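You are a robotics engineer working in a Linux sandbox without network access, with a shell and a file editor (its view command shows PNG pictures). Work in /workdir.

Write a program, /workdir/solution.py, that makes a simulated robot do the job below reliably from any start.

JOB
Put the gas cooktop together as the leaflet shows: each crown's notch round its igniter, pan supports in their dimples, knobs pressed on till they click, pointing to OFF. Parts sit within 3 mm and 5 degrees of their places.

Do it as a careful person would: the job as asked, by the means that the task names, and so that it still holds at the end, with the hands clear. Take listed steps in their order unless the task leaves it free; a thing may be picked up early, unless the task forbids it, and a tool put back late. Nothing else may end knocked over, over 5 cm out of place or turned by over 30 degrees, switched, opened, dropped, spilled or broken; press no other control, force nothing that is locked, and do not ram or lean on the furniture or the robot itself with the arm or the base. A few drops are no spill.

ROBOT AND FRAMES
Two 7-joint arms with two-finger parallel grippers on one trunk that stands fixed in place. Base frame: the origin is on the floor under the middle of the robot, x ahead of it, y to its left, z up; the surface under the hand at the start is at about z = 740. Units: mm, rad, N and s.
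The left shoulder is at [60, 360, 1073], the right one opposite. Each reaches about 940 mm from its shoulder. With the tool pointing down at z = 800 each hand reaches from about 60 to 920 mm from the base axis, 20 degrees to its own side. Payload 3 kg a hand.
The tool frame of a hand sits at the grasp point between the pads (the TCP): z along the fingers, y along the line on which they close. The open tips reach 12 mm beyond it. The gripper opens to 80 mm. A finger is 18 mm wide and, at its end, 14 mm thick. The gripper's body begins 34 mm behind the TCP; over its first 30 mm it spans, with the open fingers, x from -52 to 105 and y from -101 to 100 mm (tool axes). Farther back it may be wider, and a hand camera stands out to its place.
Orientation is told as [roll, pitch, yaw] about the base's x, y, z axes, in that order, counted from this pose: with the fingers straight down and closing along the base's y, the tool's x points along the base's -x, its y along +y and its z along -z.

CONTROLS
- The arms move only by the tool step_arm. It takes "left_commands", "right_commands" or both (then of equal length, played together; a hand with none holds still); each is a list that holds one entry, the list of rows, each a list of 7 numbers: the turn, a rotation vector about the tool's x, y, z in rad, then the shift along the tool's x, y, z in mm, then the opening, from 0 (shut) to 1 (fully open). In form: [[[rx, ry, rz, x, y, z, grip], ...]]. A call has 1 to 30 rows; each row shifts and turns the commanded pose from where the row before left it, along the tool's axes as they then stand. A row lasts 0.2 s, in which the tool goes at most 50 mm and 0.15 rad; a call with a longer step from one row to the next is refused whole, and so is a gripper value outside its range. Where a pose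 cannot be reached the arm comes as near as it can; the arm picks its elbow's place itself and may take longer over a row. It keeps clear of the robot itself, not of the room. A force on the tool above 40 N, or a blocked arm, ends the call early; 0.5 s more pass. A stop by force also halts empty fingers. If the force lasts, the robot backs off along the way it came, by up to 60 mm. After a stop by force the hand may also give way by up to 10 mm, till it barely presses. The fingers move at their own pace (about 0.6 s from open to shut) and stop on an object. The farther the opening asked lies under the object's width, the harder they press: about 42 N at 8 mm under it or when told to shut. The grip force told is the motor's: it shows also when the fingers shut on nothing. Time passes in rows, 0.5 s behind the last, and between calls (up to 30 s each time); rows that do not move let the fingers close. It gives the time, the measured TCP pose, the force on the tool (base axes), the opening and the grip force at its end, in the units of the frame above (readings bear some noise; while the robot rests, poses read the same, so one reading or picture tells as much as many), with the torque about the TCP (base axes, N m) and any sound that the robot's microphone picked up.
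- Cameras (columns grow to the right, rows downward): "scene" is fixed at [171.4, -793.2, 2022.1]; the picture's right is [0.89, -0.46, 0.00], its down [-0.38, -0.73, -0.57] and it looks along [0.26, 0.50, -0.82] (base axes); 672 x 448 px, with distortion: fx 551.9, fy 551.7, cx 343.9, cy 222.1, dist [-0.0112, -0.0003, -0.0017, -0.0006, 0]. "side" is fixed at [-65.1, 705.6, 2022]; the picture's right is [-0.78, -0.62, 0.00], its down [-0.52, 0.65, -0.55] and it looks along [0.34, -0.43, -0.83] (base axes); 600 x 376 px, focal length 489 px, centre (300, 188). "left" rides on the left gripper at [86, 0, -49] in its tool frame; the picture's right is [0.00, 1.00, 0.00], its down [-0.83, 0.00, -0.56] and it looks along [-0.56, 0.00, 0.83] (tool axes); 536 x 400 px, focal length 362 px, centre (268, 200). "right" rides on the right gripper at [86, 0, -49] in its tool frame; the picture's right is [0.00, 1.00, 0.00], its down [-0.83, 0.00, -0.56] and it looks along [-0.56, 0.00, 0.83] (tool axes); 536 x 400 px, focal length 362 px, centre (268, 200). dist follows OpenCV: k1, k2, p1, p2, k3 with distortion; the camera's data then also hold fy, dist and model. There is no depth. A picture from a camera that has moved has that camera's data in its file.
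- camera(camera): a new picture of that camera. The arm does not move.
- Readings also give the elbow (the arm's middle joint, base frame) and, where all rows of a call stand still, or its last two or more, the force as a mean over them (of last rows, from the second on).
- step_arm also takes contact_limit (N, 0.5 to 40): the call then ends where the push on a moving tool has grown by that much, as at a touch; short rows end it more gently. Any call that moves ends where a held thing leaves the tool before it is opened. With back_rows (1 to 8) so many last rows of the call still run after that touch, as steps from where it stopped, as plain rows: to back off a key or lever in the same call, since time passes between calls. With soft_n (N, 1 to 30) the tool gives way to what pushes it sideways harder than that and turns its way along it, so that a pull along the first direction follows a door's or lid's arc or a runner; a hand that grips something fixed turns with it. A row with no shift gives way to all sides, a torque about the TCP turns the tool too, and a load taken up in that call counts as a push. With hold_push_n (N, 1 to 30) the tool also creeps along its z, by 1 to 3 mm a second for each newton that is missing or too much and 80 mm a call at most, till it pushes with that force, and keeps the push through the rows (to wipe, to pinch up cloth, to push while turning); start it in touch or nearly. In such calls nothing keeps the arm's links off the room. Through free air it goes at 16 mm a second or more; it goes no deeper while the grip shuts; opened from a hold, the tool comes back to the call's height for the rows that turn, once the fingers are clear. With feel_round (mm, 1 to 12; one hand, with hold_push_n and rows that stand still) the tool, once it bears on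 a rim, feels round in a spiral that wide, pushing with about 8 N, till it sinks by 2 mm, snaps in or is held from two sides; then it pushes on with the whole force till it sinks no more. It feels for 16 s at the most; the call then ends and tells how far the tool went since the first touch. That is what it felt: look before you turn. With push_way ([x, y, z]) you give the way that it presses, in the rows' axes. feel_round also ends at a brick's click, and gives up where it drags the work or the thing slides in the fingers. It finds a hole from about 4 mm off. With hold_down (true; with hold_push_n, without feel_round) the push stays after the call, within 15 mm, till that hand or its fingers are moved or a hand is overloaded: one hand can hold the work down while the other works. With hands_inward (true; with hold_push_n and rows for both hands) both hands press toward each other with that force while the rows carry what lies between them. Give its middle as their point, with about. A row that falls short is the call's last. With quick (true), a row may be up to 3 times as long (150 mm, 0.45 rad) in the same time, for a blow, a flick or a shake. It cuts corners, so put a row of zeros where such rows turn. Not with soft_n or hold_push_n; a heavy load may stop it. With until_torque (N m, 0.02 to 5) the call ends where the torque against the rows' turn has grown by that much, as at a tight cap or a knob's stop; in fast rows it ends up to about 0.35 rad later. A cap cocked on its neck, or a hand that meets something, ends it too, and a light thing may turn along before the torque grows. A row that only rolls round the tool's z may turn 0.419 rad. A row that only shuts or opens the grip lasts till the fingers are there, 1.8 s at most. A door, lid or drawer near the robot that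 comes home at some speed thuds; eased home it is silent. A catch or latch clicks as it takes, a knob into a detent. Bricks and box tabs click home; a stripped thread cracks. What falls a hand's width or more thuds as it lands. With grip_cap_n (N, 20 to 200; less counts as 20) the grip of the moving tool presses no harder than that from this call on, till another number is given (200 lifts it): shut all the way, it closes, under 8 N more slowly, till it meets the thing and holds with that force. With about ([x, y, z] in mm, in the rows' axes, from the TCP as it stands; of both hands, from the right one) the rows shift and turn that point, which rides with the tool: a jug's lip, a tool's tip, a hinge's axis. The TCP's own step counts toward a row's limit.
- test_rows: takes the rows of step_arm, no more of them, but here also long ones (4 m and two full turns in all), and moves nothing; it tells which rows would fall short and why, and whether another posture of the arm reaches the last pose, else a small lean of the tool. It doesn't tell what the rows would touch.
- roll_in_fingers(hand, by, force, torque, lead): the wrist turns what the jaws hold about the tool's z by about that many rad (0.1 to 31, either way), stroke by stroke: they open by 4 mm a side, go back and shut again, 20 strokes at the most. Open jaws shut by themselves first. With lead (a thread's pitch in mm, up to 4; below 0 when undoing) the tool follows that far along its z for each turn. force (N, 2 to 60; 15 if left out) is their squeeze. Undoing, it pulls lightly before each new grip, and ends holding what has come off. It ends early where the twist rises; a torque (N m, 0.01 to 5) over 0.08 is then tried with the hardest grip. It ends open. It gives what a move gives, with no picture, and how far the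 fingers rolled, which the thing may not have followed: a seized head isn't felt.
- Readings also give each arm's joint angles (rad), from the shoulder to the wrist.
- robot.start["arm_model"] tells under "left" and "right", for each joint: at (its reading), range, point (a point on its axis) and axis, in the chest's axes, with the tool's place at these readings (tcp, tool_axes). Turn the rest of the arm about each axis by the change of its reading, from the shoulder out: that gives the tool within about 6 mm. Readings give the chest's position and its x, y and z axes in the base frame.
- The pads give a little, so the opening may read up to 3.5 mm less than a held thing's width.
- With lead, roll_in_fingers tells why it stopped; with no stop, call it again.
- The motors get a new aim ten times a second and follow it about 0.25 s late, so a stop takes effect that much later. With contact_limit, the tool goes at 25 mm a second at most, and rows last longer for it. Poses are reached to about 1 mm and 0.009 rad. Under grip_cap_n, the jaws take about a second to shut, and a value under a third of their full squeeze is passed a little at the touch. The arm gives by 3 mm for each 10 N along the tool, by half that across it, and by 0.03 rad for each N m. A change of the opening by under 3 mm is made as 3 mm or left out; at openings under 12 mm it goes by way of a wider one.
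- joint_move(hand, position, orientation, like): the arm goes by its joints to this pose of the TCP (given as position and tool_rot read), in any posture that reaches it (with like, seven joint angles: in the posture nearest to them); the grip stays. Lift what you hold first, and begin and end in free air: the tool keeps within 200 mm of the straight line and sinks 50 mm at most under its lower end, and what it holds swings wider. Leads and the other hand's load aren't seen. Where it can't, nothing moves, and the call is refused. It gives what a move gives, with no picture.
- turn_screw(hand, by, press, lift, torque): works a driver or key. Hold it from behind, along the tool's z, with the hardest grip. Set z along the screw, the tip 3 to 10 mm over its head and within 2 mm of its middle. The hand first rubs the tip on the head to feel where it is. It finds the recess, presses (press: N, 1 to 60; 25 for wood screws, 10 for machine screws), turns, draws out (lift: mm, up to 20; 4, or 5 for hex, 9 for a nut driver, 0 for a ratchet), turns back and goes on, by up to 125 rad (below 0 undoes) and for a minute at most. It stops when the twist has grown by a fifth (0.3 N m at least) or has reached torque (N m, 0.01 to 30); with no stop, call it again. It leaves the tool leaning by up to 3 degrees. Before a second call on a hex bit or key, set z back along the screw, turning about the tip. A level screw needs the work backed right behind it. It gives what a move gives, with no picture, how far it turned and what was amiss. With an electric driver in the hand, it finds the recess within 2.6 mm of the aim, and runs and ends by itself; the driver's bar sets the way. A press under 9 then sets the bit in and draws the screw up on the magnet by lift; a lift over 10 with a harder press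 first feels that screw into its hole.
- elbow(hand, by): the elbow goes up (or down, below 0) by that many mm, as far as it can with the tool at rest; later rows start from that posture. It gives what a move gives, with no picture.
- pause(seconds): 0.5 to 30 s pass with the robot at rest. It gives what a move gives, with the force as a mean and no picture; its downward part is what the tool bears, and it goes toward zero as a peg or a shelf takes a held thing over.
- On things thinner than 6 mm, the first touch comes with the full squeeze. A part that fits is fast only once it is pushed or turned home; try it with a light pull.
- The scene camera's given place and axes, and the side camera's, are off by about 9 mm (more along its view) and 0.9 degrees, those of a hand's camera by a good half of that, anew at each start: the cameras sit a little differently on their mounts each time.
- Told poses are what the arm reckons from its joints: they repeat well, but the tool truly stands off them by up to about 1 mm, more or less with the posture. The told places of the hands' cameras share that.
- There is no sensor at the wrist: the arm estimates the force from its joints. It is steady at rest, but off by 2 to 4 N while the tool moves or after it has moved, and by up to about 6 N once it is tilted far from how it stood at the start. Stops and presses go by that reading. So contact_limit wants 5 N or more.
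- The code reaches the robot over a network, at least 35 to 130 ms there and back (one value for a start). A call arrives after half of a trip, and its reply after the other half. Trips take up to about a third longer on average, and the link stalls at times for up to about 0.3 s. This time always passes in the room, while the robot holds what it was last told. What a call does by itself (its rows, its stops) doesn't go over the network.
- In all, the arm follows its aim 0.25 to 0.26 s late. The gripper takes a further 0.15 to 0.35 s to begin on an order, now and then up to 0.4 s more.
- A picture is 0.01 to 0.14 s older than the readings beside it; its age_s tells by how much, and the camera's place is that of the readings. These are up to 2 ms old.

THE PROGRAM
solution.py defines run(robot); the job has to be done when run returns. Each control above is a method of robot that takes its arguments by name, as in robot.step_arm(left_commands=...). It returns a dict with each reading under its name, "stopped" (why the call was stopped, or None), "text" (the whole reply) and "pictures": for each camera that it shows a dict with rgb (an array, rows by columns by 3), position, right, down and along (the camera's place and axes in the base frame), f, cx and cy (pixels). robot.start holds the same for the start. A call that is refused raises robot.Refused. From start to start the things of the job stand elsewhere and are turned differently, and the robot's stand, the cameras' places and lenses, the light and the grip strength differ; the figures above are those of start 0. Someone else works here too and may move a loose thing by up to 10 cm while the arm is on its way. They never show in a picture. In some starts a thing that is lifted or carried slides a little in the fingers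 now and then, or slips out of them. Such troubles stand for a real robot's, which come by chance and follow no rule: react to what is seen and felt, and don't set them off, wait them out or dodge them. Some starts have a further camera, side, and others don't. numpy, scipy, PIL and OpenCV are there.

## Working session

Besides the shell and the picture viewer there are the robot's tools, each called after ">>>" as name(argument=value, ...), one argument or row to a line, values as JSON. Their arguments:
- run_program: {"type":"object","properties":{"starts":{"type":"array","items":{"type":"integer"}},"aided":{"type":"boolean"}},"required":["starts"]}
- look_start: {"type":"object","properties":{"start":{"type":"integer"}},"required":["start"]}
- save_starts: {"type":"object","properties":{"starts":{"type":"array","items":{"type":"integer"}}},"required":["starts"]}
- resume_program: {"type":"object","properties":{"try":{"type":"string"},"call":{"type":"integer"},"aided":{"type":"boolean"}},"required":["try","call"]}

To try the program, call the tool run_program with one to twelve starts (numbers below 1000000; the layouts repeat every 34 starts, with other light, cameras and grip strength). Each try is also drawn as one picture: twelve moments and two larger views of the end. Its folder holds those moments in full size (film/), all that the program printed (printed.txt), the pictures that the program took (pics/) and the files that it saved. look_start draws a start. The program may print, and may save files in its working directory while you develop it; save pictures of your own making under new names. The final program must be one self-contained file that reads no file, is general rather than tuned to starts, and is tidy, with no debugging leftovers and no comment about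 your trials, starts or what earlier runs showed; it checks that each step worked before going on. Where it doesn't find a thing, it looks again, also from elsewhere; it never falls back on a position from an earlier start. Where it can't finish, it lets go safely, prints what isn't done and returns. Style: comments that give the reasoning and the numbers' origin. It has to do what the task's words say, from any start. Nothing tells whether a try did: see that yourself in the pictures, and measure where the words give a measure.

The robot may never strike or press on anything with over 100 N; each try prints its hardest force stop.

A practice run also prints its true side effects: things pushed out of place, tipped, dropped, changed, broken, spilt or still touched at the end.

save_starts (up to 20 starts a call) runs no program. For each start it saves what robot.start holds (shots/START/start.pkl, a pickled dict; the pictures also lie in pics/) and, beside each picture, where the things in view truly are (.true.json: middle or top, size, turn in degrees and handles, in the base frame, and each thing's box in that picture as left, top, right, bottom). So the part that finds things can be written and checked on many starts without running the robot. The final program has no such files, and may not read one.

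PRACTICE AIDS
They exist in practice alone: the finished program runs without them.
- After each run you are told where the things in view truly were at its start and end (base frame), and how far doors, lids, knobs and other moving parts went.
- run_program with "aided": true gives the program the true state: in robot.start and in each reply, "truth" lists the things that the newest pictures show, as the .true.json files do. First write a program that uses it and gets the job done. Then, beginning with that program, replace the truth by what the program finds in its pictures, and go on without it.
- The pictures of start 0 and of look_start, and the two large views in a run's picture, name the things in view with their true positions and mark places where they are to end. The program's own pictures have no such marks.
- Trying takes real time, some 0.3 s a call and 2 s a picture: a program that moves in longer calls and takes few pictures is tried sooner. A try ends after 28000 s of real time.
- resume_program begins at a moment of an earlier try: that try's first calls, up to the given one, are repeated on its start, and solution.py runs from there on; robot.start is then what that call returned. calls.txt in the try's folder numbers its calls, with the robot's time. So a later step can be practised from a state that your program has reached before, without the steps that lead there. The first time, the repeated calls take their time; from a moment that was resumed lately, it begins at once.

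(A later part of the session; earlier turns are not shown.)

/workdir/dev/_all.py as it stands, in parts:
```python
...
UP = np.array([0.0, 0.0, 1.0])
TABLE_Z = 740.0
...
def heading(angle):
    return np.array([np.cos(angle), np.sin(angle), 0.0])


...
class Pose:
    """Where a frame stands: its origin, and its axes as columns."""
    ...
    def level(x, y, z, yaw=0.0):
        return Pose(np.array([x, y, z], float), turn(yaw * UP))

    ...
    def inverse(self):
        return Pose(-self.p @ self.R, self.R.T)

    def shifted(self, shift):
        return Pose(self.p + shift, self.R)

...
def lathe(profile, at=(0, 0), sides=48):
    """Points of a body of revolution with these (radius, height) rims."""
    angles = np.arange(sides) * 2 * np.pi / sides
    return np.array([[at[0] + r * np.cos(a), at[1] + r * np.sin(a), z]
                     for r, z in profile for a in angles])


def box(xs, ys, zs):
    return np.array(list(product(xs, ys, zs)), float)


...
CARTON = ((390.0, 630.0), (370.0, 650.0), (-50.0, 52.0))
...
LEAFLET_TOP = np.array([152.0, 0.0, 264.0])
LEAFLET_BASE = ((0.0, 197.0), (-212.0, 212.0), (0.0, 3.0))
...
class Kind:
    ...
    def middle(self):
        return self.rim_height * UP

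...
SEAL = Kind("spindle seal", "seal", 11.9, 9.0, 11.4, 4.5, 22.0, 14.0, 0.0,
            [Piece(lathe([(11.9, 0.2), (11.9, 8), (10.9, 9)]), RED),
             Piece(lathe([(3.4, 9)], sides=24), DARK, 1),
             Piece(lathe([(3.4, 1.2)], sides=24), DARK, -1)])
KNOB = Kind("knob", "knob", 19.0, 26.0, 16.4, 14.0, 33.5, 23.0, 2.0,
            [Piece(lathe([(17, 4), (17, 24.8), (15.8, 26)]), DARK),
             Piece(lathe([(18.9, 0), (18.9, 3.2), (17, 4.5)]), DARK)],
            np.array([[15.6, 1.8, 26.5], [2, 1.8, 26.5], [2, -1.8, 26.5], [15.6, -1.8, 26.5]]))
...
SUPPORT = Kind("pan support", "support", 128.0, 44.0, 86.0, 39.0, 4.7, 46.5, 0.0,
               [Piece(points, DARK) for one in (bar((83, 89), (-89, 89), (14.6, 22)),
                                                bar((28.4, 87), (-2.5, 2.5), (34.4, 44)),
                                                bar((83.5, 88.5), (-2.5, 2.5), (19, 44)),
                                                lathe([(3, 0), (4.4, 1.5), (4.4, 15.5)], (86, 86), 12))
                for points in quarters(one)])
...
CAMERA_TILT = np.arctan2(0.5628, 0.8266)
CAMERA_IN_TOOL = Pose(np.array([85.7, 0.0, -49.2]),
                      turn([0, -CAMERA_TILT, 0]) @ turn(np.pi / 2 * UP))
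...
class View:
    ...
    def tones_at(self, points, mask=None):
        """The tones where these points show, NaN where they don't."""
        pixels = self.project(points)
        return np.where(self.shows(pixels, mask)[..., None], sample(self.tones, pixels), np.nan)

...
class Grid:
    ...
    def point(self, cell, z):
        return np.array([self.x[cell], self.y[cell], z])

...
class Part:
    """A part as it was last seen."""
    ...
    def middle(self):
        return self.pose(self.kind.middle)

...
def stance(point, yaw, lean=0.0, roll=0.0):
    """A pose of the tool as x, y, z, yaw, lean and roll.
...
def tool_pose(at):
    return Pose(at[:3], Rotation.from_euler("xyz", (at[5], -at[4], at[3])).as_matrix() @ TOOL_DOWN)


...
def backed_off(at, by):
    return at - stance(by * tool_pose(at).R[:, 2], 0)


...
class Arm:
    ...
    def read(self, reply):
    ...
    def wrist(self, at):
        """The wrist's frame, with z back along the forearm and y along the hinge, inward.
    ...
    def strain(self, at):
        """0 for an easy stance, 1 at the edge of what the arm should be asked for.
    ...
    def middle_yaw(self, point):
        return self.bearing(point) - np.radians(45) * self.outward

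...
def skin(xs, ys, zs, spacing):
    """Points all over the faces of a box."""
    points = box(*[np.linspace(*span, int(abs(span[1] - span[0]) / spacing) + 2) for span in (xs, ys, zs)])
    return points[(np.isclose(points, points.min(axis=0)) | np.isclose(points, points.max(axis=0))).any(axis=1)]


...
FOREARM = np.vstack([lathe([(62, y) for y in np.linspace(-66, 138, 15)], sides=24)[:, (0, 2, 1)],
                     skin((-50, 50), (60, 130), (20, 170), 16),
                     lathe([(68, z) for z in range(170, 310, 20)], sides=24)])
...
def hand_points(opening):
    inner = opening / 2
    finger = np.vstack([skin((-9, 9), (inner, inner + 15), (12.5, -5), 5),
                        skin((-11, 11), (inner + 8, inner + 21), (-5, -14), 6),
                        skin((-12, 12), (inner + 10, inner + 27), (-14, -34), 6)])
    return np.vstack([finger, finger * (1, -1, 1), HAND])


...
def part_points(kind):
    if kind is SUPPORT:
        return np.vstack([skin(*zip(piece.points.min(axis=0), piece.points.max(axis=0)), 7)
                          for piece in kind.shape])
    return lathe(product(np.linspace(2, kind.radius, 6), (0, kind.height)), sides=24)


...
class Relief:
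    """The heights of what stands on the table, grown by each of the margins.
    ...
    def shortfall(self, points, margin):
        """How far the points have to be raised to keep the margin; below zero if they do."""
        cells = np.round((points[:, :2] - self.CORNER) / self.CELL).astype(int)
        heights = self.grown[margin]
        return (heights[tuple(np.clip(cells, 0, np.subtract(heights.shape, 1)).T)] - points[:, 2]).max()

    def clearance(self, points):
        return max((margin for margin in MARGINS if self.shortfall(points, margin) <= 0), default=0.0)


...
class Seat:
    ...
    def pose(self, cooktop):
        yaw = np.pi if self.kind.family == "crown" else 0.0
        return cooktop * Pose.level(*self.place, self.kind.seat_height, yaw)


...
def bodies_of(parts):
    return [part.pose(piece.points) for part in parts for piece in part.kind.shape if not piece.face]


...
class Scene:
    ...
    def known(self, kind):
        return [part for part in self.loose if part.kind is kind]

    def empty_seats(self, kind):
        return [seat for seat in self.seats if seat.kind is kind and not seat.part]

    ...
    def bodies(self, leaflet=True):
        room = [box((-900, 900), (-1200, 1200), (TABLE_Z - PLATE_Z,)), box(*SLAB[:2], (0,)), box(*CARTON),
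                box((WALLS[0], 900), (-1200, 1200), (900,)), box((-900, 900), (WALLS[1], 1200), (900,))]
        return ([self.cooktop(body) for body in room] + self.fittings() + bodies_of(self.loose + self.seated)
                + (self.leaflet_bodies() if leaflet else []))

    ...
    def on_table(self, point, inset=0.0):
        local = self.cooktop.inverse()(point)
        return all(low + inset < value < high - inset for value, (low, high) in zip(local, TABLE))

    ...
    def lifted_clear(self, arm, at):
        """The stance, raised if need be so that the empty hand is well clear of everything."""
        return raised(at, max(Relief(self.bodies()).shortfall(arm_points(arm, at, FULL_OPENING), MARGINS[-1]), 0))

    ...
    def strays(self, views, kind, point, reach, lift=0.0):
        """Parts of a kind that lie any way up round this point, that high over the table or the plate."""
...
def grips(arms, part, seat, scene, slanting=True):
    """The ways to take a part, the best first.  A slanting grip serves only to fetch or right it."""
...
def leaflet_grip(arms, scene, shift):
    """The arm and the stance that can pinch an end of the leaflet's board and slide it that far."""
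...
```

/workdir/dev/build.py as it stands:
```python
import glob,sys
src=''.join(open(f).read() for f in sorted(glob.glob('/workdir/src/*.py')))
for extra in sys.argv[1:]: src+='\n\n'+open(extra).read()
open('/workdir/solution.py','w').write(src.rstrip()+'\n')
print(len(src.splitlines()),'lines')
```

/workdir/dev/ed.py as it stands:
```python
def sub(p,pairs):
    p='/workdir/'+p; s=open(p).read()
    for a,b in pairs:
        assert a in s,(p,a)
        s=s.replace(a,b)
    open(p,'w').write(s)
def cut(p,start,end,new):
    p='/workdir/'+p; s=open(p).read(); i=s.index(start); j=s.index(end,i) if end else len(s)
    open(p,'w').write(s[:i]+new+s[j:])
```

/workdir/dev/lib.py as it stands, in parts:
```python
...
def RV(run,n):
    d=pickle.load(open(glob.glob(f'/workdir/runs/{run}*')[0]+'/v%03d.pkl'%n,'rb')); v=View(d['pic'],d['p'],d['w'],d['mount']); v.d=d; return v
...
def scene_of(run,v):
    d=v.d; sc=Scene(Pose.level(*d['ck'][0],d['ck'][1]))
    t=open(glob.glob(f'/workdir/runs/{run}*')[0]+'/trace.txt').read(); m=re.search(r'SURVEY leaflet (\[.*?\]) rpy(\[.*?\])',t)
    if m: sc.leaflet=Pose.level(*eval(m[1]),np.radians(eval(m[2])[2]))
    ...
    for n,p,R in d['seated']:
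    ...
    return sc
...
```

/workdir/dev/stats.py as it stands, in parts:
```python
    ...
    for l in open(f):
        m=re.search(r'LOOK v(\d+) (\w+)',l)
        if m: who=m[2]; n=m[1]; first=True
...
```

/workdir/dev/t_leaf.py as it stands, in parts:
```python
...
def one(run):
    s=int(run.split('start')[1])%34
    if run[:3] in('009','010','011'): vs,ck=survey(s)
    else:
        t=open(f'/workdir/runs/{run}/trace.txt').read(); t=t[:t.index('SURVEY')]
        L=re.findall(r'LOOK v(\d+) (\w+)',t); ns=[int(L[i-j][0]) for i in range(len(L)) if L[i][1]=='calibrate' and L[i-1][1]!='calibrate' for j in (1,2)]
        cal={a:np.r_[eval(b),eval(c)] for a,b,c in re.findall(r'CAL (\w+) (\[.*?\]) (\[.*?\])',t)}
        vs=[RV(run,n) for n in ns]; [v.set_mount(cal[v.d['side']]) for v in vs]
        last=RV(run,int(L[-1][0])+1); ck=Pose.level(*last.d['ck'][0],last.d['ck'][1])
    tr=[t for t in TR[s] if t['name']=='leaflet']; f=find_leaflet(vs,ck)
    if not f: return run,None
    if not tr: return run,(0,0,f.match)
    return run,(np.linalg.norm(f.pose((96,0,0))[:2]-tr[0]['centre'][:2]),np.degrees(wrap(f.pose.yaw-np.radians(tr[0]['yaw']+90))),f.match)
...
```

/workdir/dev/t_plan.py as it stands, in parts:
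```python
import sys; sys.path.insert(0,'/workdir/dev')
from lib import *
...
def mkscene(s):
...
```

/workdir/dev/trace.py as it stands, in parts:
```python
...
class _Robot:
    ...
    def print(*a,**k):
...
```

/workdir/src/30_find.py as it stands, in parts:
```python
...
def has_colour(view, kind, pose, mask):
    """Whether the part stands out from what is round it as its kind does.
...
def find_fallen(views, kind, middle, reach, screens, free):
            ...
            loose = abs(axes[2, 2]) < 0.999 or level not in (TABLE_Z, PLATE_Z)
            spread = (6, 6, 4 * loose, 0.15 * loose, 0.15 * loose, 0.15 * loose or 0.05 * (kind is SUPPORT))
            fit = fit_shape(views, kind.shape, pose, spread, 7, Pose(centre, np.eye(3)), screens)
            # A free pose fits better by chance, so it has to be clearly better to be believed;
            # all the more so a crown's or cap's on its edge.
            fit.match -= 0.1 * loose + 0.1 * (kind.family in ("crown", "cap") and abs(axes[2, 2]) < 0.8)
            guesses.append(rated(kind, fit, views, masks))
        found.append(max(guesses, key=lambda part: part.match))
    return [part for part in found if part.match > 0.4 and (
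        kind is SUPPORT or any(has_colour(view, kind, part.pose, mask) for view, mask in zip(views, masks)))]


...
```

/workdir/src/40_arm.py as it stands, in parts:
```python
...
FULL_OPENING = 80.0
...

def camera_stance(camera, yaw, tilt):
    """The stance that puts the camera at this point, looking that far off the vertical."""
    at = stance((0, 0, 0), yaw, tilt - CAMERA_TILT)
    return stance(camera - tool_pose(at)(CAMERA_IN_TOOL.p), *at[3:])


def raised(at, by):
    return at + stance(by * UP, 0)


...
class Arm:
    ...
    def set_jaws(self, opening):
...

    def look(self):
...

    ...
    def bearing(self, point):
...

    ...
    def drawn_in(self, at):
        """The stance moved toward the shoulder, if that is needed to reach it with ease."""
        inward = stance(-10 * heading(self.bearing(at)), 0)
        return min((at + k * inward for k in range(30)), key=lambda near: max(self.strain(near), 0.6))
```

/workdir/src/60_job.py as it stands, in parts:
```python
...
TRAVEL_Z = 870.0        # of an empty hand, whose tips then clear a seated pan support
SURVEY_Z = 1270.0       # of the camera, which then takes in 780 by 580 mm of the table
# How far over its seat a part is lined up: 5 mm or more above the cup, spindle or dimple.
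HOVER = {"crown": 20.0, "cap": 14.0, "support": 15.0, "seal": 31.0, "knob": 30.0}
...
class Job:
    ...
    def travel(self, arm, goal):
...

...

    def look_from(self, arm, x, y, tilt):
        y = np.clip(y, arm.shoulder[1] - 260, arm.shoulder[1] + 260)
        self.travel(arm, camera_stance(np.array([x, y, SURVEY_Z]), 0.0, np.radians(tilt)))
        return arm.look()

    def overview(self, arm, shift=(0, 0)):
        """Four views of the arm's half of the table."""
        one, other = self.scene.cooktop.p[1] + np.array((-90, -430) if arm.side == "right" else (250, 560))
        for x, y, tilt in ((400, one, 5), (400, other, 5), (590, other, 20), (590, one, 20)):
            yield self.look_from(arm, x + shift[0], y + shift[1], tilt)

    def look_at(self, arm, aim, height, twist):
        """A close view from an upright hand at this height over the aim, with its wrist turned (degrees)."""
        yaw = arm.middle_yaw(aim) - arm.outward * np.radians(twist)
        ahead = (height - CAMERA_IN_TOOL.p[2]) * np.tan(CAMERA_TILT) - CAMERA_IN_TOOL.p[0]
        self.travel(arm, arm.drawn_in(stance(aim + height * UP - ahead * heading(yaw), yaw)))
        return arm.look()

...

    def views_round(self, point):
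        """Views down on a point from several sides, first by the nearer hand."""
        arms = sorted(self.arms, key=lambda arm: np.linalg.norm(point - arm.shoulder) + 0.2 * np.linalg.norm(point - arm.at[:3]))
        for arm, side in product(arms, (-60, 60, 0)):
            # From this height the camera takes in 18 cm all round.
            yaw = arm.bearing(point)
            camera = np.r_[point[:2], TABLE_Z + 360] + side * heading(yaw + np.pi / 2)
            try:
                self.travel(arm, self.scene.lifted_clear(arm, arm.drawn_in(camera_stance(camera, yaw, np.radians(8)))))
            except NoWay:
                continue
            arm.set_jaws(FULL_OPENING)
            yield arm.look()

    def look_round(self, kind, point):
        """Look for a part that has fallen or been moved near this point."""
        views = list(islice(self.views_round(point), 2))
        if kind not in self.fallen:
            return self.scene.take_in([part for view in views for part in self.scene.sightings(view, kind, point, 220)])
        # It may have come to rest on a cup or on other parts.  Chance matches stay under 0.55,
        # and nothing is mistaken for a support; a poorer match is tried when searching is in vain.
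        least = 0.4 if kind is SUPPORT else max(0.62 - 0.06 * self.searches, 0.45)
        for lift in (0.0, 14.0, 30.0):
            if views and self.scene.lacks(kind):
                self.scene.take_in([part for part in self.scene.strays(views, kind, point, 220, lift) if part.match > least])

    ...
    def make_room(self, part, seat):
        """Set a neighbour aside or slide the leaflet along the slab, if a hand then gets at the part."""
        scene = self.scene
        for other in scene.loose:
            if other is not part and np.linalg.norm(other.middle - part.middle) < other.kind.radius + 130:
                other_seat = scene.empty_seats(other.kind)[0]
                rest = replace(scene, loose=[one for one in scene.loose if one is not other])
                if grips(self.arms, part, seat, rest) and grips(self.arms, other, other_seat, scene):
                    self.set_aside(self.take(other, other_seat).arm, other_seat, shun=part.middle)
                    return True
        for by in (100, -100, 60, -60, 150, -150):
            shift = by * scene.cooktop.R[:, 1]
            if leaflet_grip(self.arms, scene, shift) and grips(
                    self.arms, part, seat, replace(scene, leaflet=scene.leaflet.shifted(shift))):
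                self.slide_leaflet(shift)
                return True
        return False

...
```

View /workdir/v/m.png

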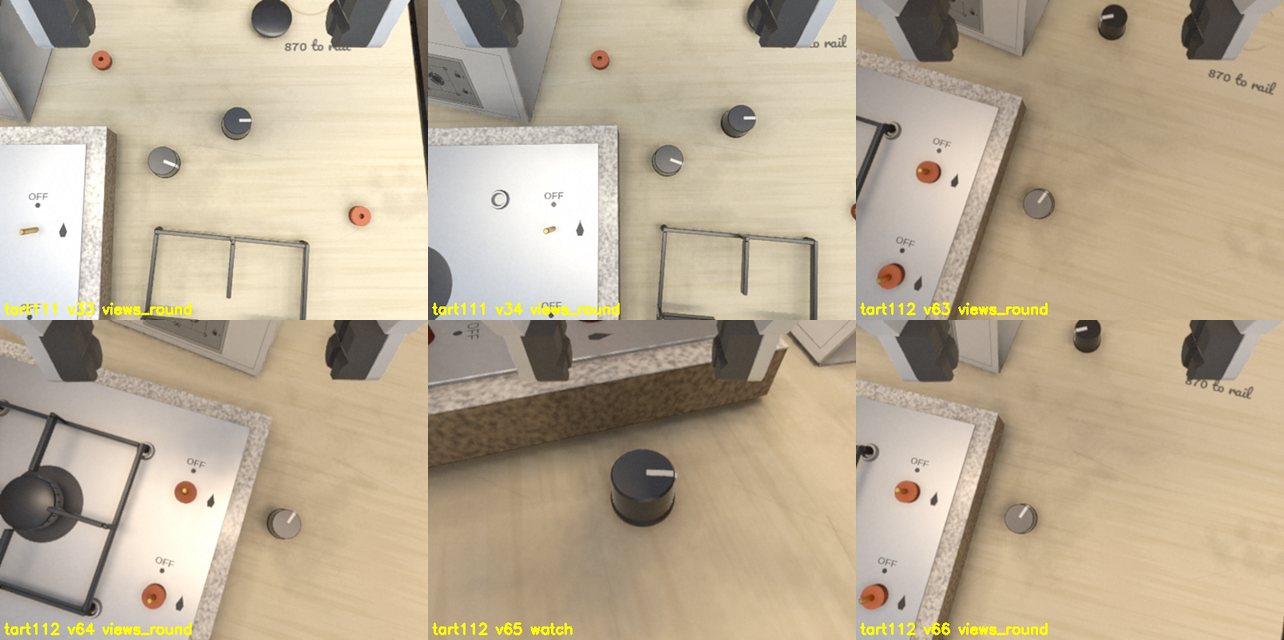

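```bash
cd /workdir && cat > /tmp/d110.py <<'E'
import sys; sys.path.insert(0,'/workdir/dev')
from t_plan import *
run='026_start110'; v=RV(run,int(re.findall(r'LOOK v(\d+)',open(f'/workdir/runs/{run}/trace.txt').read().split('no hand')[0])[-1])); sc=scene_of(run,v)
print([(p.kind.name,p.middle) for p in sc.loose])
part=Part(SEAL,Pose.level(886,-233.5,740)); sc.loose.append(part); seat=sc.empty_seats(SEAL)[0]
arms=[Arm(Rb,'right'),Arm(Rb,'left')]
def g(s): 
    r=grips(arms,part,seat,s); return (len(r),round(r[0].cost),np.degrees(r[0].at[3:])) if r else None
print('as is',g(sc)); rest=replace(sc,loose=[p for p in sc.loose if np.linalg.norm(p.middle-(812,-252,754))>20]); print('no knob',g(rest))
for by in (100,-100,60,-60,150,-150):
    sh=by*sc.cooktop.R[:,1]; print(by,leaflet_grip(arms,sc,sh) is not None,g(replace(sc,leaflet=sc.leaflet.shifted(sh))),g(replace(rest,leaflet=sc.leaflet.shifted(sh))))
for share in (.65,.57,.5,.4,.3):
  for arm in arms:
    at = stance(sc.leaflet(share * LEAFLET_TOP + (0, 196 * arm.outward, 0)), sc.leaflet.yaw,np.arctan2(LEAFLET_TOP[2], LEAFLET_TOP[0]), -arm.outward * np.pi / 2)
    print(share,arm.side,at[:3],[round(arm.strain(w),2) for e in (at,at+stance((0,100,0),0)) for w in (e,backed_off(e,60))],np.degrees(at[3]-arm.middle_yaw(at)),np.linalg.norm(arm.wrist(at).p-arm.shoulder))
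k=[p for p in sc.loose if np.linalg.norm(p.middle-(812,-252,754))<20][0]
print('knob grips',len(grips(arms,k,sc.empty_seats(KNOB)[0],sc)))
E
python /tmp/d110.py
```

```text
[('knob', array([ 812., -252.,  754.])), ('knob', array([ 754., -497.,  754.]))]
as is None
no knob None
100 False (70, 19, array([-25.,  23.,   0.])) (87, 18, array([10., 23.,  0.]))
-100 False None None
60 False (68, 19, array([-25.,  23.,   0.])) (83, 18, array([10., 23.,  0.]))
-60 True None None
150 False (70, 19, array([-25.,  23.,   0.])) (87, 18, array([10., 23.,  0.]))
-150 False None None
0.65 right [ 781. -116.  912.] [0, 0, np.float64(0.05), 0] -79.05134776462877 628.3163992539467
0.65 left [886. 262. 912.] [np.float64(2.45), np.float64(2.8), np.float64(2.73), np.float64(3.16)] 36.40023006905284 823.4461500904271
0.57 right [ 770. -113.  890.] [0, 0, 0, 0] -79.57035964455159 623.1926528860811
0.57 left [874. 265. 890.] [np.float64(2.35), np.float64(2.71), np.float64(2.65), np.float64(3.08)] 36.273122765061295 816.557221304467
0.5 right [ 759. -110.  872.] [0, 0, 0, 0] -80.03597419133355 619.2564755861872
0.5 left [864. 268. 872.] [np.float64(2.28), np.float64(2.64), np.float64(2.58), np.float64(3.01)] 36.15880608828789 811.0244757399844
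0.4 right [ 745. -106.  846.] [0, 0, 0, 0] -80.72038609527104 614.5488067758316
0.4 left [849. 272. 846.] [np.float64(2.19), np.float64(2.54), np.float64(2.49), np.float64(2.93)] 35.99024584066167 803.9391264549924
0.3 right [ 730. -102.  819.] [0, 0, 0, 0] -81.42831580604074 610.9512468361894
0.3 left [834. 276. 819.] [np.float64(2.1), np.float64(2.47), np.float64(2.42), np.float64(2.86)] 35.815189561366005 797.8366440033002
knob grips 18
```

```bash
cd /workdir && cat >> /tmp/d110.py <<'E'
arm=arms[0]; relief=Relief(sc.bodies(leaflet=False))
for by in (60,80):
  shift=by*sc.cooktop.R[:,1]; base = sc.leaflet(skin(*LEAFLET_BASE[:2], (2, 2), 10)); itw = Relief(bodies_of(sc.loose) + [sc.cooktop(box(*CARTON))])
  print([itw.clearance(base + share * shift) for share in np.linspace(0.2, 1, 9)])
  for share in (.85,.75,.65,.57):
    at = stance(sc.leaflet(share * LEAFLET_TOP + (0, 196 * arm.outward, 0)), sc.leaflet.yaw,np.arctan2(LEAFLET_TOP[2], LEAFLET_TOP[0]), -arm.outward * np.pi / 2)
    ws=[w for e in (at,at+stance(shift,0)) for w in (e,backed_off(e,60))]
    print(by,share,[(round(relief.shortfall(tool_pose(w)(hand_points(80)),10)),round(relief.shortfall(arm.wrist(w)(FOREARM),10))) for w in ws], arm.wrist(at).p, arm.wrist(at).R[:,1]*100)
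E
python /tmp/d110.py | tail -10; grep -n -B12 -A3 SLID runs/025_start104/trace.txt | cut -c1-190 | head -40
```

```text
[17.5, 17.5, 17.5, 17.5, 17.5, 10.0, 10.0, 5.0, 0.0]
60 0.85 [(-112, -185), (-112, -196), (-112, -188), (-112, -178)] [ 700. -312. 1032.] [ 64. -18.  75.]
60 0.75 [(-86, -153), (-86, -173), (-86, -146), (-86, -146)] [ 690. -309. 1009.] [ 68. -19.  71.]
60 0.65 [(-59, -121), (-22, -150), (-60, -98), (-22, -123)] [ 680. -306.  985.] [ 72. -20.  67.]
60 0.57 [(-4, -103), (5, -132), (-4, -80), (5, -105)] [ 671. -304.  966.] [ 75. -21.  63.]
[17.5, 17.5, 17.5, 10.0, 10.0, 2.5, 0.0, 0.0, 0.0]
80 0.85 [(-112, -185), (-112, -196), (-112, -189), (-112, -169)] [ 700. -312. 1032.] [ 64. -18.  75.]
80 0.75 [(-86, -153), (-86, -173), (-86, -146), (-86, -137)] [ 690. -309. 1009.] [ 68. -19.  71.]
80 0.65 [(-59, -121), (-22, -150), (-60, -98), (-22, -107)] [ 680. -306.  985.] [ 72. -20.  67.]
80 0.57 [(-4, -103), (5, -132), (-4, -79), (5, -88)] [ 671. -304.  966.] [ 75. -21.  63.]
272-  334  #215 slide_leaflet r 22  [680.4, 65.1, 911.6] [90.0, -59.8, -3.2] f [1.6, -1.3, 1.0] w 37.8 e [371.0, -452.0, 1031.0]  
273-  336  #216 slide_leaflet r 2  [680.4, 65.1, 911.6] [90.0, -59.8, -3.2] f [1.5, -1.2, 1.1] w 49.8 e [370.0, -452.0, 1031.0]  
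274-  339  #217 slide_leaflet r 14 {'contact_limit': 8} [684.3, 125.5, 911.9] [89.8, -60.4, -3.1] f [1.3, -2.5, 1.7] w 49.8 e [385.0, -387.0, 1069.0]  
275-  340  #218 slide_leaflet r 2  [684.4, 125.7, 912.2] [89.9, -60.0, -3.1] f [2.2, -1.3, 3.6] w 3.1 e [385.0, -387.0, 1069.0]  
276-  345  #219 slide_leaflet r 22 {'contact_limit': 20} [685.8, 225.7, 912.1] [89.8, -60.1, -3.0] f [2.7, -2.2, 1.6] w 3.1 e [377.0, -283.0, 1059.0]  
277-  347  #220 slide_leaflet r 2  [685.5, 225.6, 912.0] [90.2, -60.2, -3.6] f [1.6, -2.0, 0.6] w 50.1 e [377.0, -284.0, 1059.0]  
278-  349  #221 slide_leaflet r 9  [682.1, 165.0, 911.8] [90.2, -60.2, -3.6] f [0.5, -0.8, 1.8] w 50.1 e [386.0, -349.0, 1070.0]  
279-  353  #223 look_from r 17  [610.9, -100.1, 1201.6] [-0.2, 14.4, -0.1] f [-0.5, 1.1, 1.3] w 50.1 e [242.0, -309.0, 1340.0]  
280-  353  LOOK v054 look_from
281-  357  #226 look_from r 16  [340.6, -598.8, 1057.6] [0.1, 0.0, 0.2] f [1.2, 0.9, 0.2] w 50.1 e [-41.0, -337.0, 1383.0]  
282-  360  #228 look_from l 10  [611.0, 504.2, 1200.8] [0.0, 14.5, 0.0] f [-0.3, 1.0, 0.4] w 20.7 e [204.0, 386.0, 1365.0]  
283-  360  LOOK v055 look_from
284:  360 SLID [-0.0, 100.0, 0.0] [599.8, 423.6, 740.0] rpy[0.0, -0.0, -3.6] [([696.0, 421.0, 873.0], -94.0, 0)]
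285-  367  #231 take l 16  [671.8, 182.6, 1028.7] [0.1, 15.8, -126.5] f [-0.9, -0.5, 0.7] w 20.7 e [218.0, 318.0, 1356.0]  
286-  371  #232 take l 15  [834.1, 124.0, 826.0] [0.0, 16.1, -149.7] f [-1.1, -0.7, 1.7] w 20.7 e [367.0, 275.0, 1147.0]  
287-  372  #233 take l 2  [834.1, 124.1, 826.0] [0.0, 16.1, -149.7] f [-1.3, -0.8, 1.7] w 37.8 e [367.0, 275.0, 1147.0]  
--
407-  529  #325 slide_leaflet r 21  [682.1, 161.8, 910.7] [89.6, -60.2, -3.4] f [1.6, -2.6, 1.0] w 49.3 e [276.0, -134.0, 1168.0]  
408-  530  #326 slide_leaflet r 2  [682.2, 161.6, 910.8] [89.6, -60.2, -3.4] f [1.6, -2.6, 1.1] w 49.3 e [276.0, -134.0, 1168.0]  
409-  534  #327 slide_leaflet r 15 {'contact_limit': 8} [685.8, 221.4, 911.8] [90.2, -59.9, -3.4] f [2.2, -3.1, 1.0] w 49.3 e [282.0, -128.0, 1134.0]  
410-  536  #328 slide_leaflet r 2  [685.8, 221.5, 912.3] [90.2, -60.0, -3.5] f [2.2, -3.0, 2.5] w 3.1 e [281.0, -128.0, 1134.0]  
411-  540  #329 slide_leaflet r 22 {'contact_limit': 20} [683.8, 124.6, 912.0] [89.8, -60.0, -3.1] f [1.8, -1.5, 0.7] w 3.1 e [280.0, -144.0, 1180.0]  
412-  542  #330 slide_leaflet r 2  [683.4, 125.0, 911.9] [90.6, -59.7, -3.8] f [2.2, -1.4, 0.9] w 50.1 e [281.0, -144.0, 1180.0]  
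413-  544  #331 slide_leaflet r 9  [679.5, 65.6, 912.6] [90.6, -59.7, -3.9] f [1.5, -2.7, 1.1] w 50.1 e [284.0, -158.0, 1198.0]  
414-  549  #333 look_from r 17  [610.3, -99.5, 1201.3] [-0.2, 13.8, -0.3] f [0.7, 0.1, -1.2] w 50.1 e [207.0, -203.0, 1319.0]  
415-  549  LOOK v075 look_from
416-  553  #336 look_from r 16  [340.7, -600.8, 1059.7] [0.2, 0.4, 0.4] f [1.5, 0.0, 0.4] w 50.1 e [84.0, -210.0, 1362.0]  
417-  555  #338 look_from l 10  [612.1, 506.1, 1200.5] [-0.1, 14.2, 0.1] f [-1.6, 1.3, -0.5] w 80.1 e [195.0, 437.0, 1360.0]  
418-  555  LOOK v076 look_from
419:  555 SLID [-2.9, -96.7, -0.0] [597.4, 329.9, 740.0] rpy[0.0, -0.0, -3.5] [([693.0, 324.0, 873.0], -93.0, 0)]
420-  560  #340 ELBOW r 0 [340.8, -600.6, 1059.9] [0.1, 0.4, 0.4] f [1.0, 0.8, -0.4] w 50.1 e [29.0, -260.0, 1382.0] by 64 [2.1, 0.6, -2.8, 2.6, 0.2, 1.1, -0.9] 
421-  561  #342 withdraw r 3  [340.6, -600.0, 1059.9] [0.0, -0.3, -0.1] f [1.1, 0.2, 0.6] w 50.1 e [27.0, -257.0, 1381.0]  
422-  563  #344 withdraw l 10  [339.5, 679.5, 1061.0] [0.2, 0.1, 0.2] f [-1.8, -0.2, 1.3] w 80.1 e [72.0, 306.0, 1395.0]  
```

```bash
cd /workdir && python - <<'E'
import sys; sys.path.insert(0,'dev')
from ed import *
cut('src/40_arm.py','def camera_stance(','def raised(','')
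sub('src/40_arm.py',[('''        return min((at + k * inward for k in range(30)), key=lambda near: max(self.strain(near), 0.6))
''','''        return min((at + k * inward for k in range(30)), key=lambda near: max(self.strain(near), 0.6))

    def outlook(self, aim, height, back, yaw):
        """The stance whose camera looks at the aim from this high, and from about this far back."""
        def from_back(back):
            slant = stance((0, 0, 0), yaw, np.arctan2(back, height) - CAMERA_TILT)
            return slant + stance(aim + height * UP - back * heading(yaw) - tool_pose(slant)(CAMERA_IN_TOOL.p), 0)

        stances = [from_back(back + more) for more in sorted(range(-100, 300, 10), key=abs)]
        return min(stances, key=lambda at: max(self.strain(at), 0.7))
''')])
sub('src/60_job.py',[('''SURVEY_Z = 1270.0       # of the camera, which then takes in 780 by 580 mm of the table
''','''SURVEY_HEIGHT = 530.0   # of the camera over the table, of which it then takes in 780 by 580 mm
''')])
cut('src/60_job.py','    def look_from(self','    def look_at(self','''    def look_from(self, arm, x, y, tilt):
        """A wide view from over this spot, looking ahead by the tilt (degrees)."""
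        back = SURVEY_HEIGHT * np.tan(np.radians(tilt))
        aim = np.array([x + back, np.clip(y, arm.shoulder[1] - 260, arm.shoulder[1] + 260), TABLE_Z])
        self.travel(arm, arm.outlook(aim, SURVEY_HEIGHT, back, 0.0))
        return arm.look()

    def overview(self, arm, shift=(0, 0)):
        """Four views of the arm's half of the table."""
        one, other = self.scene.cooktop.p[1] + np.array((-90, -430) if arm.side == "right" else (250, 560))
        for x, y, tilt in ((400, one, 5), (400, other, 5), (590, other, 20), (590, one, 20)):
            yield self.look_from(arm, x + shift[0], y + shift[1], tilt)

''')
cut('src/60_job.py','    def views_round(self','    def look_round(self','''    def views_round(self, point):
        """Views down on a point from several sides, first by the nearer hand."""
        arms = sorted(self.arms, key=lambda arm: np.linalg.norm(point - arm.shoulder) + 0.2 * np.linalg.norm(point - arm.at[:3]))
        # The steep view sees behind the slab; in the slanting one, less light glares on black tops.
        for arm, (back, side) in product(arms, ((130, -50), (50, 50), (90, 0))):
            yaw = arm.bearing(point)
            aim = np.r_[point[:2], TABLE_Z] + side * heading(yaw + np.pi / 2)
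            try:
                # From this height the camera takes in 15 cm or more all round.
                self.travel(arm, self.scene.lifted_clear(arm, arm.outlook(aim, 360.0, back, yaw)))
            except NoWay:
                continue
            arm.set_jaws(FULL_OPENING)
            yield arm.look()

''')
sub('src/60_job.py',[('''        for by in (100, -100, 60, -60, 150, -150):
            shift = by * scene.cooktop.R[:, 1]
''','''        for by, way in product((60, 100, 45, 30, 150), (1, -1)):
            shift = by * way * scene.cooktop.R[:, 1]
''')])
sub('src/30_find.py',[('''    return [part for part in found if part.match > 0.4 and (
        kind is SUPPORT or any(has_colour(view, kind, part.pose, mask) for view, mask in zip(views, masks)))]
''','''    # Glare can make a black top as light as the wood, so a very good match needs no colour.
    return [part for part in found if part.match > 0.8 or part.match > 0.4 and (
        kind is SUPPORT or any(has_colour(view, kind, part.pose, mask) for view, mask in zip(views, masks)))]
''')])
E
cat > /tmp/d112.py <<'E'
import sys; sys.path.insert(0,'/workdir/dev')
from t_plan import *
run='026_start112'
for ns in ((63,64),(66,67)):
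    vs=[RV(run,n) for n in ns]; sc=scene_of(run,vs[0])
    print([(p.middle,p.match,np.degrees(p.pose.tilt)) for p in sc.strays(vs,KNOB,np.array([510,-230,740.]),220)])
    for v in vs:
        P=Pose.level(510,-246,740); top = lathe([(share * KNOB.top_radius, 26) for share in (0.7, 0.85)], sides=24)
        print(np.round(np.nanpercentile(v.tones_at(P(top)),30,axis=0)-np.nanmedian(v.tones_at(P(lathe([(26,13)]))),axis=0),2).tolist())
E
python /tmp/d112.py; python /tmp/d110.py 2>&1 | head -3; cat dev/t_round.py
```

```text
[(array([ 511., -245.,  754.]), np.float64(0.876866322268944), np.float64(0.0))]
[-0.3100000023841858, -0.05000000074505806, 0.20000000298023224]
[-0.15000000596046448, -0.05000000074505806, 0.1899999976158142]
[(array([ 511., -245.,  754.]), np.float64(0.9387755102040817), np.float64(8.537736462515939e-07)), (array([ 511., -245.,  754.]), np.float64(0.9387755102040817), np.float64(8.537736462515939e-07)), (array([ 510., -239.,  763.]), np.float64(0.5382495380729159), np.float64(33.47112136961188)), (array([439.,  -6., 813.]), np.float64(0.41330004652223995), np.float64(51.05867976556685))]
[-0.2800000011920929, -0.05000000074505806, 0.20999999344348907]
[-0.12999999523162842, -0.05000000074505806, 0.1899999976158142]
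[('knob', array([ 812., -252.,  754.])), ('knob', array([ 754., -497.,  754.]))]
as is None
no knob None
import sys; sys.path.insert(0,'/workdir/dev')
from lib import *
from multiprocessing import Pool
def one(r):
    run,name,p,ns=r; k=BYNAME[name]; vs=[RV(run,n) for n in ns]; sc=scene_of(run,vs[-1]); t0=time.time()
    known=[q.middle for q in sc.loose+sc.seated if q.kind is k]
    tr={tuple(t['centre']):t for v in vs for t in truths(v,k) if all(np.linalg.norm(np.array(t['centre'][:2])-m[:2])>8 for m in known)}.values()
    f=[]
    for lift in (0,14,30):
        f+=sc.strays(vs,k,p,220,lift)
        if any(q.match>.6 for q in f): break
    f.sort(key=lambda q:-q.match); s=' L%d'%lift
    for t in tr:
        c=np.array(t['centre']); d=np.hypot(*(c-p)[:2])
        hit=[q for q in f if np.linalg.norm((q.middle-c)[:2])<8]
        if d<260: s+=' T%s tilt%d d%d -> %s;'%(c.round().astype(int).tolist(),t['tilt'],d,'m%.2f tilt%d'%(hit[0].match,np.degrees(hit[0].pose.tilt)) if hit else 'MISS')
        f=[q for q in f if q not in hit]
    return '%s v%s %s%s FP %s %.0fs'%(run[:3]+run[-3:],ns[0],name,s,['%.2f/%d'%(q.match,np.degrees(q.pose.tilt)) for q in f[:3]],time.time()-t0)
if __name__=='__main__':
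    R=sum([rounds(a) for a in sys.argv[1:]],[])
    with Pool(2) as P:
        for s in P.imap(one,R): print(s.replace("'",'').replace(', ',','),flush=True)
```

```bash
cd /workdir && cat > dev/t_move.py <<'E'
import sys; sys.path.insert(0,'/workdir/dev')
from t_plan import *
from multiprocessing import Pool
def room(arms,part,seat,scene):
    for other in scene.loose:
        if other is not part and np.linalg.norm(other.middle - part.middle) < other.kind.radius + 130:
            rest = replace(scene, loose=[one for one in scene.loose if one is not other])
            if grips(arms, part, seat, rest) and grips(arms, other, scene.empty_seats(other.kind)[0], scene): return 'aside '+other.kind.name
    for by, way in product((60, 100, 45, 30, 150), (1, -1)):
        shift = by * way * scene.cooktop.R[:, 1]
        if leaflet_grip(arms, scene, shift) and grips(arms, part, seat, replace(scene, leaflet=scene.leaflet.shifted(shift))): return 'slide %d'%(by*way)
    return 'STUCK'
def one(s):
    rng=np.random.default_rng(s+int(sys.argv[1])); sc=mkscene(s); arms=[Arm(Rb,'right'),Arm(Rb,'left')]; out=[]; n=0
    for a in arms: a.at=stance((330,480*a.outward,900),0)
    for seat in sc.seats:
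        p=min(sc.known(seat.kind),key=lambda p:np.linalg.norm(p.middle-seat.pose(sc.cooktop).p)); home=p.pose; sc.loose.remove(p)
        rel=Relief([b for b in sc.bodies() if b[:,2].max()>741]); sc.loose.append(p); k=0
        for _ in range(40):
            p.pose=home.shifted(rng.uniform(50,100)*heading(rng.uniform(0,7)))
            if not sc.on_table(p.middle,min(p.kind.radius,90)+10) or rel.clearance(p.pose(part_points(p.kind))*(1,1,0)+(0,0,741))<10: continue
            n+=1;k+=1
            if not grips(arms,p,seat,sc): out.append('%s %s loc%s d%d %s'%(p.kind.name,p.middle[:2],sc.cooktop.inverse()(p.middle)[:2],min(np.linalg.norm((p.middle-a.shoulder)[:2]) for a in arms),room(arms,p,seat,sc)))
            if k==2: break
        sc.loose.remove(p); p.pose=seat.pose(sc.cooktop); seat.part=p
    return '%d n%d %s'%(s,n,' | '.join(out))
if __name__=='__main__':
    with Pool(2) as P:
        for r in P.imap(one,range(34)): print(r,flush=True)
E
python dev/build.py dev/trace.py && (timeout 1500 python dev/t_move.py 0 > /tmp/move.txt 2>&1 &) ; sleep 1; echo started
```

```text
1972 lines
started
```

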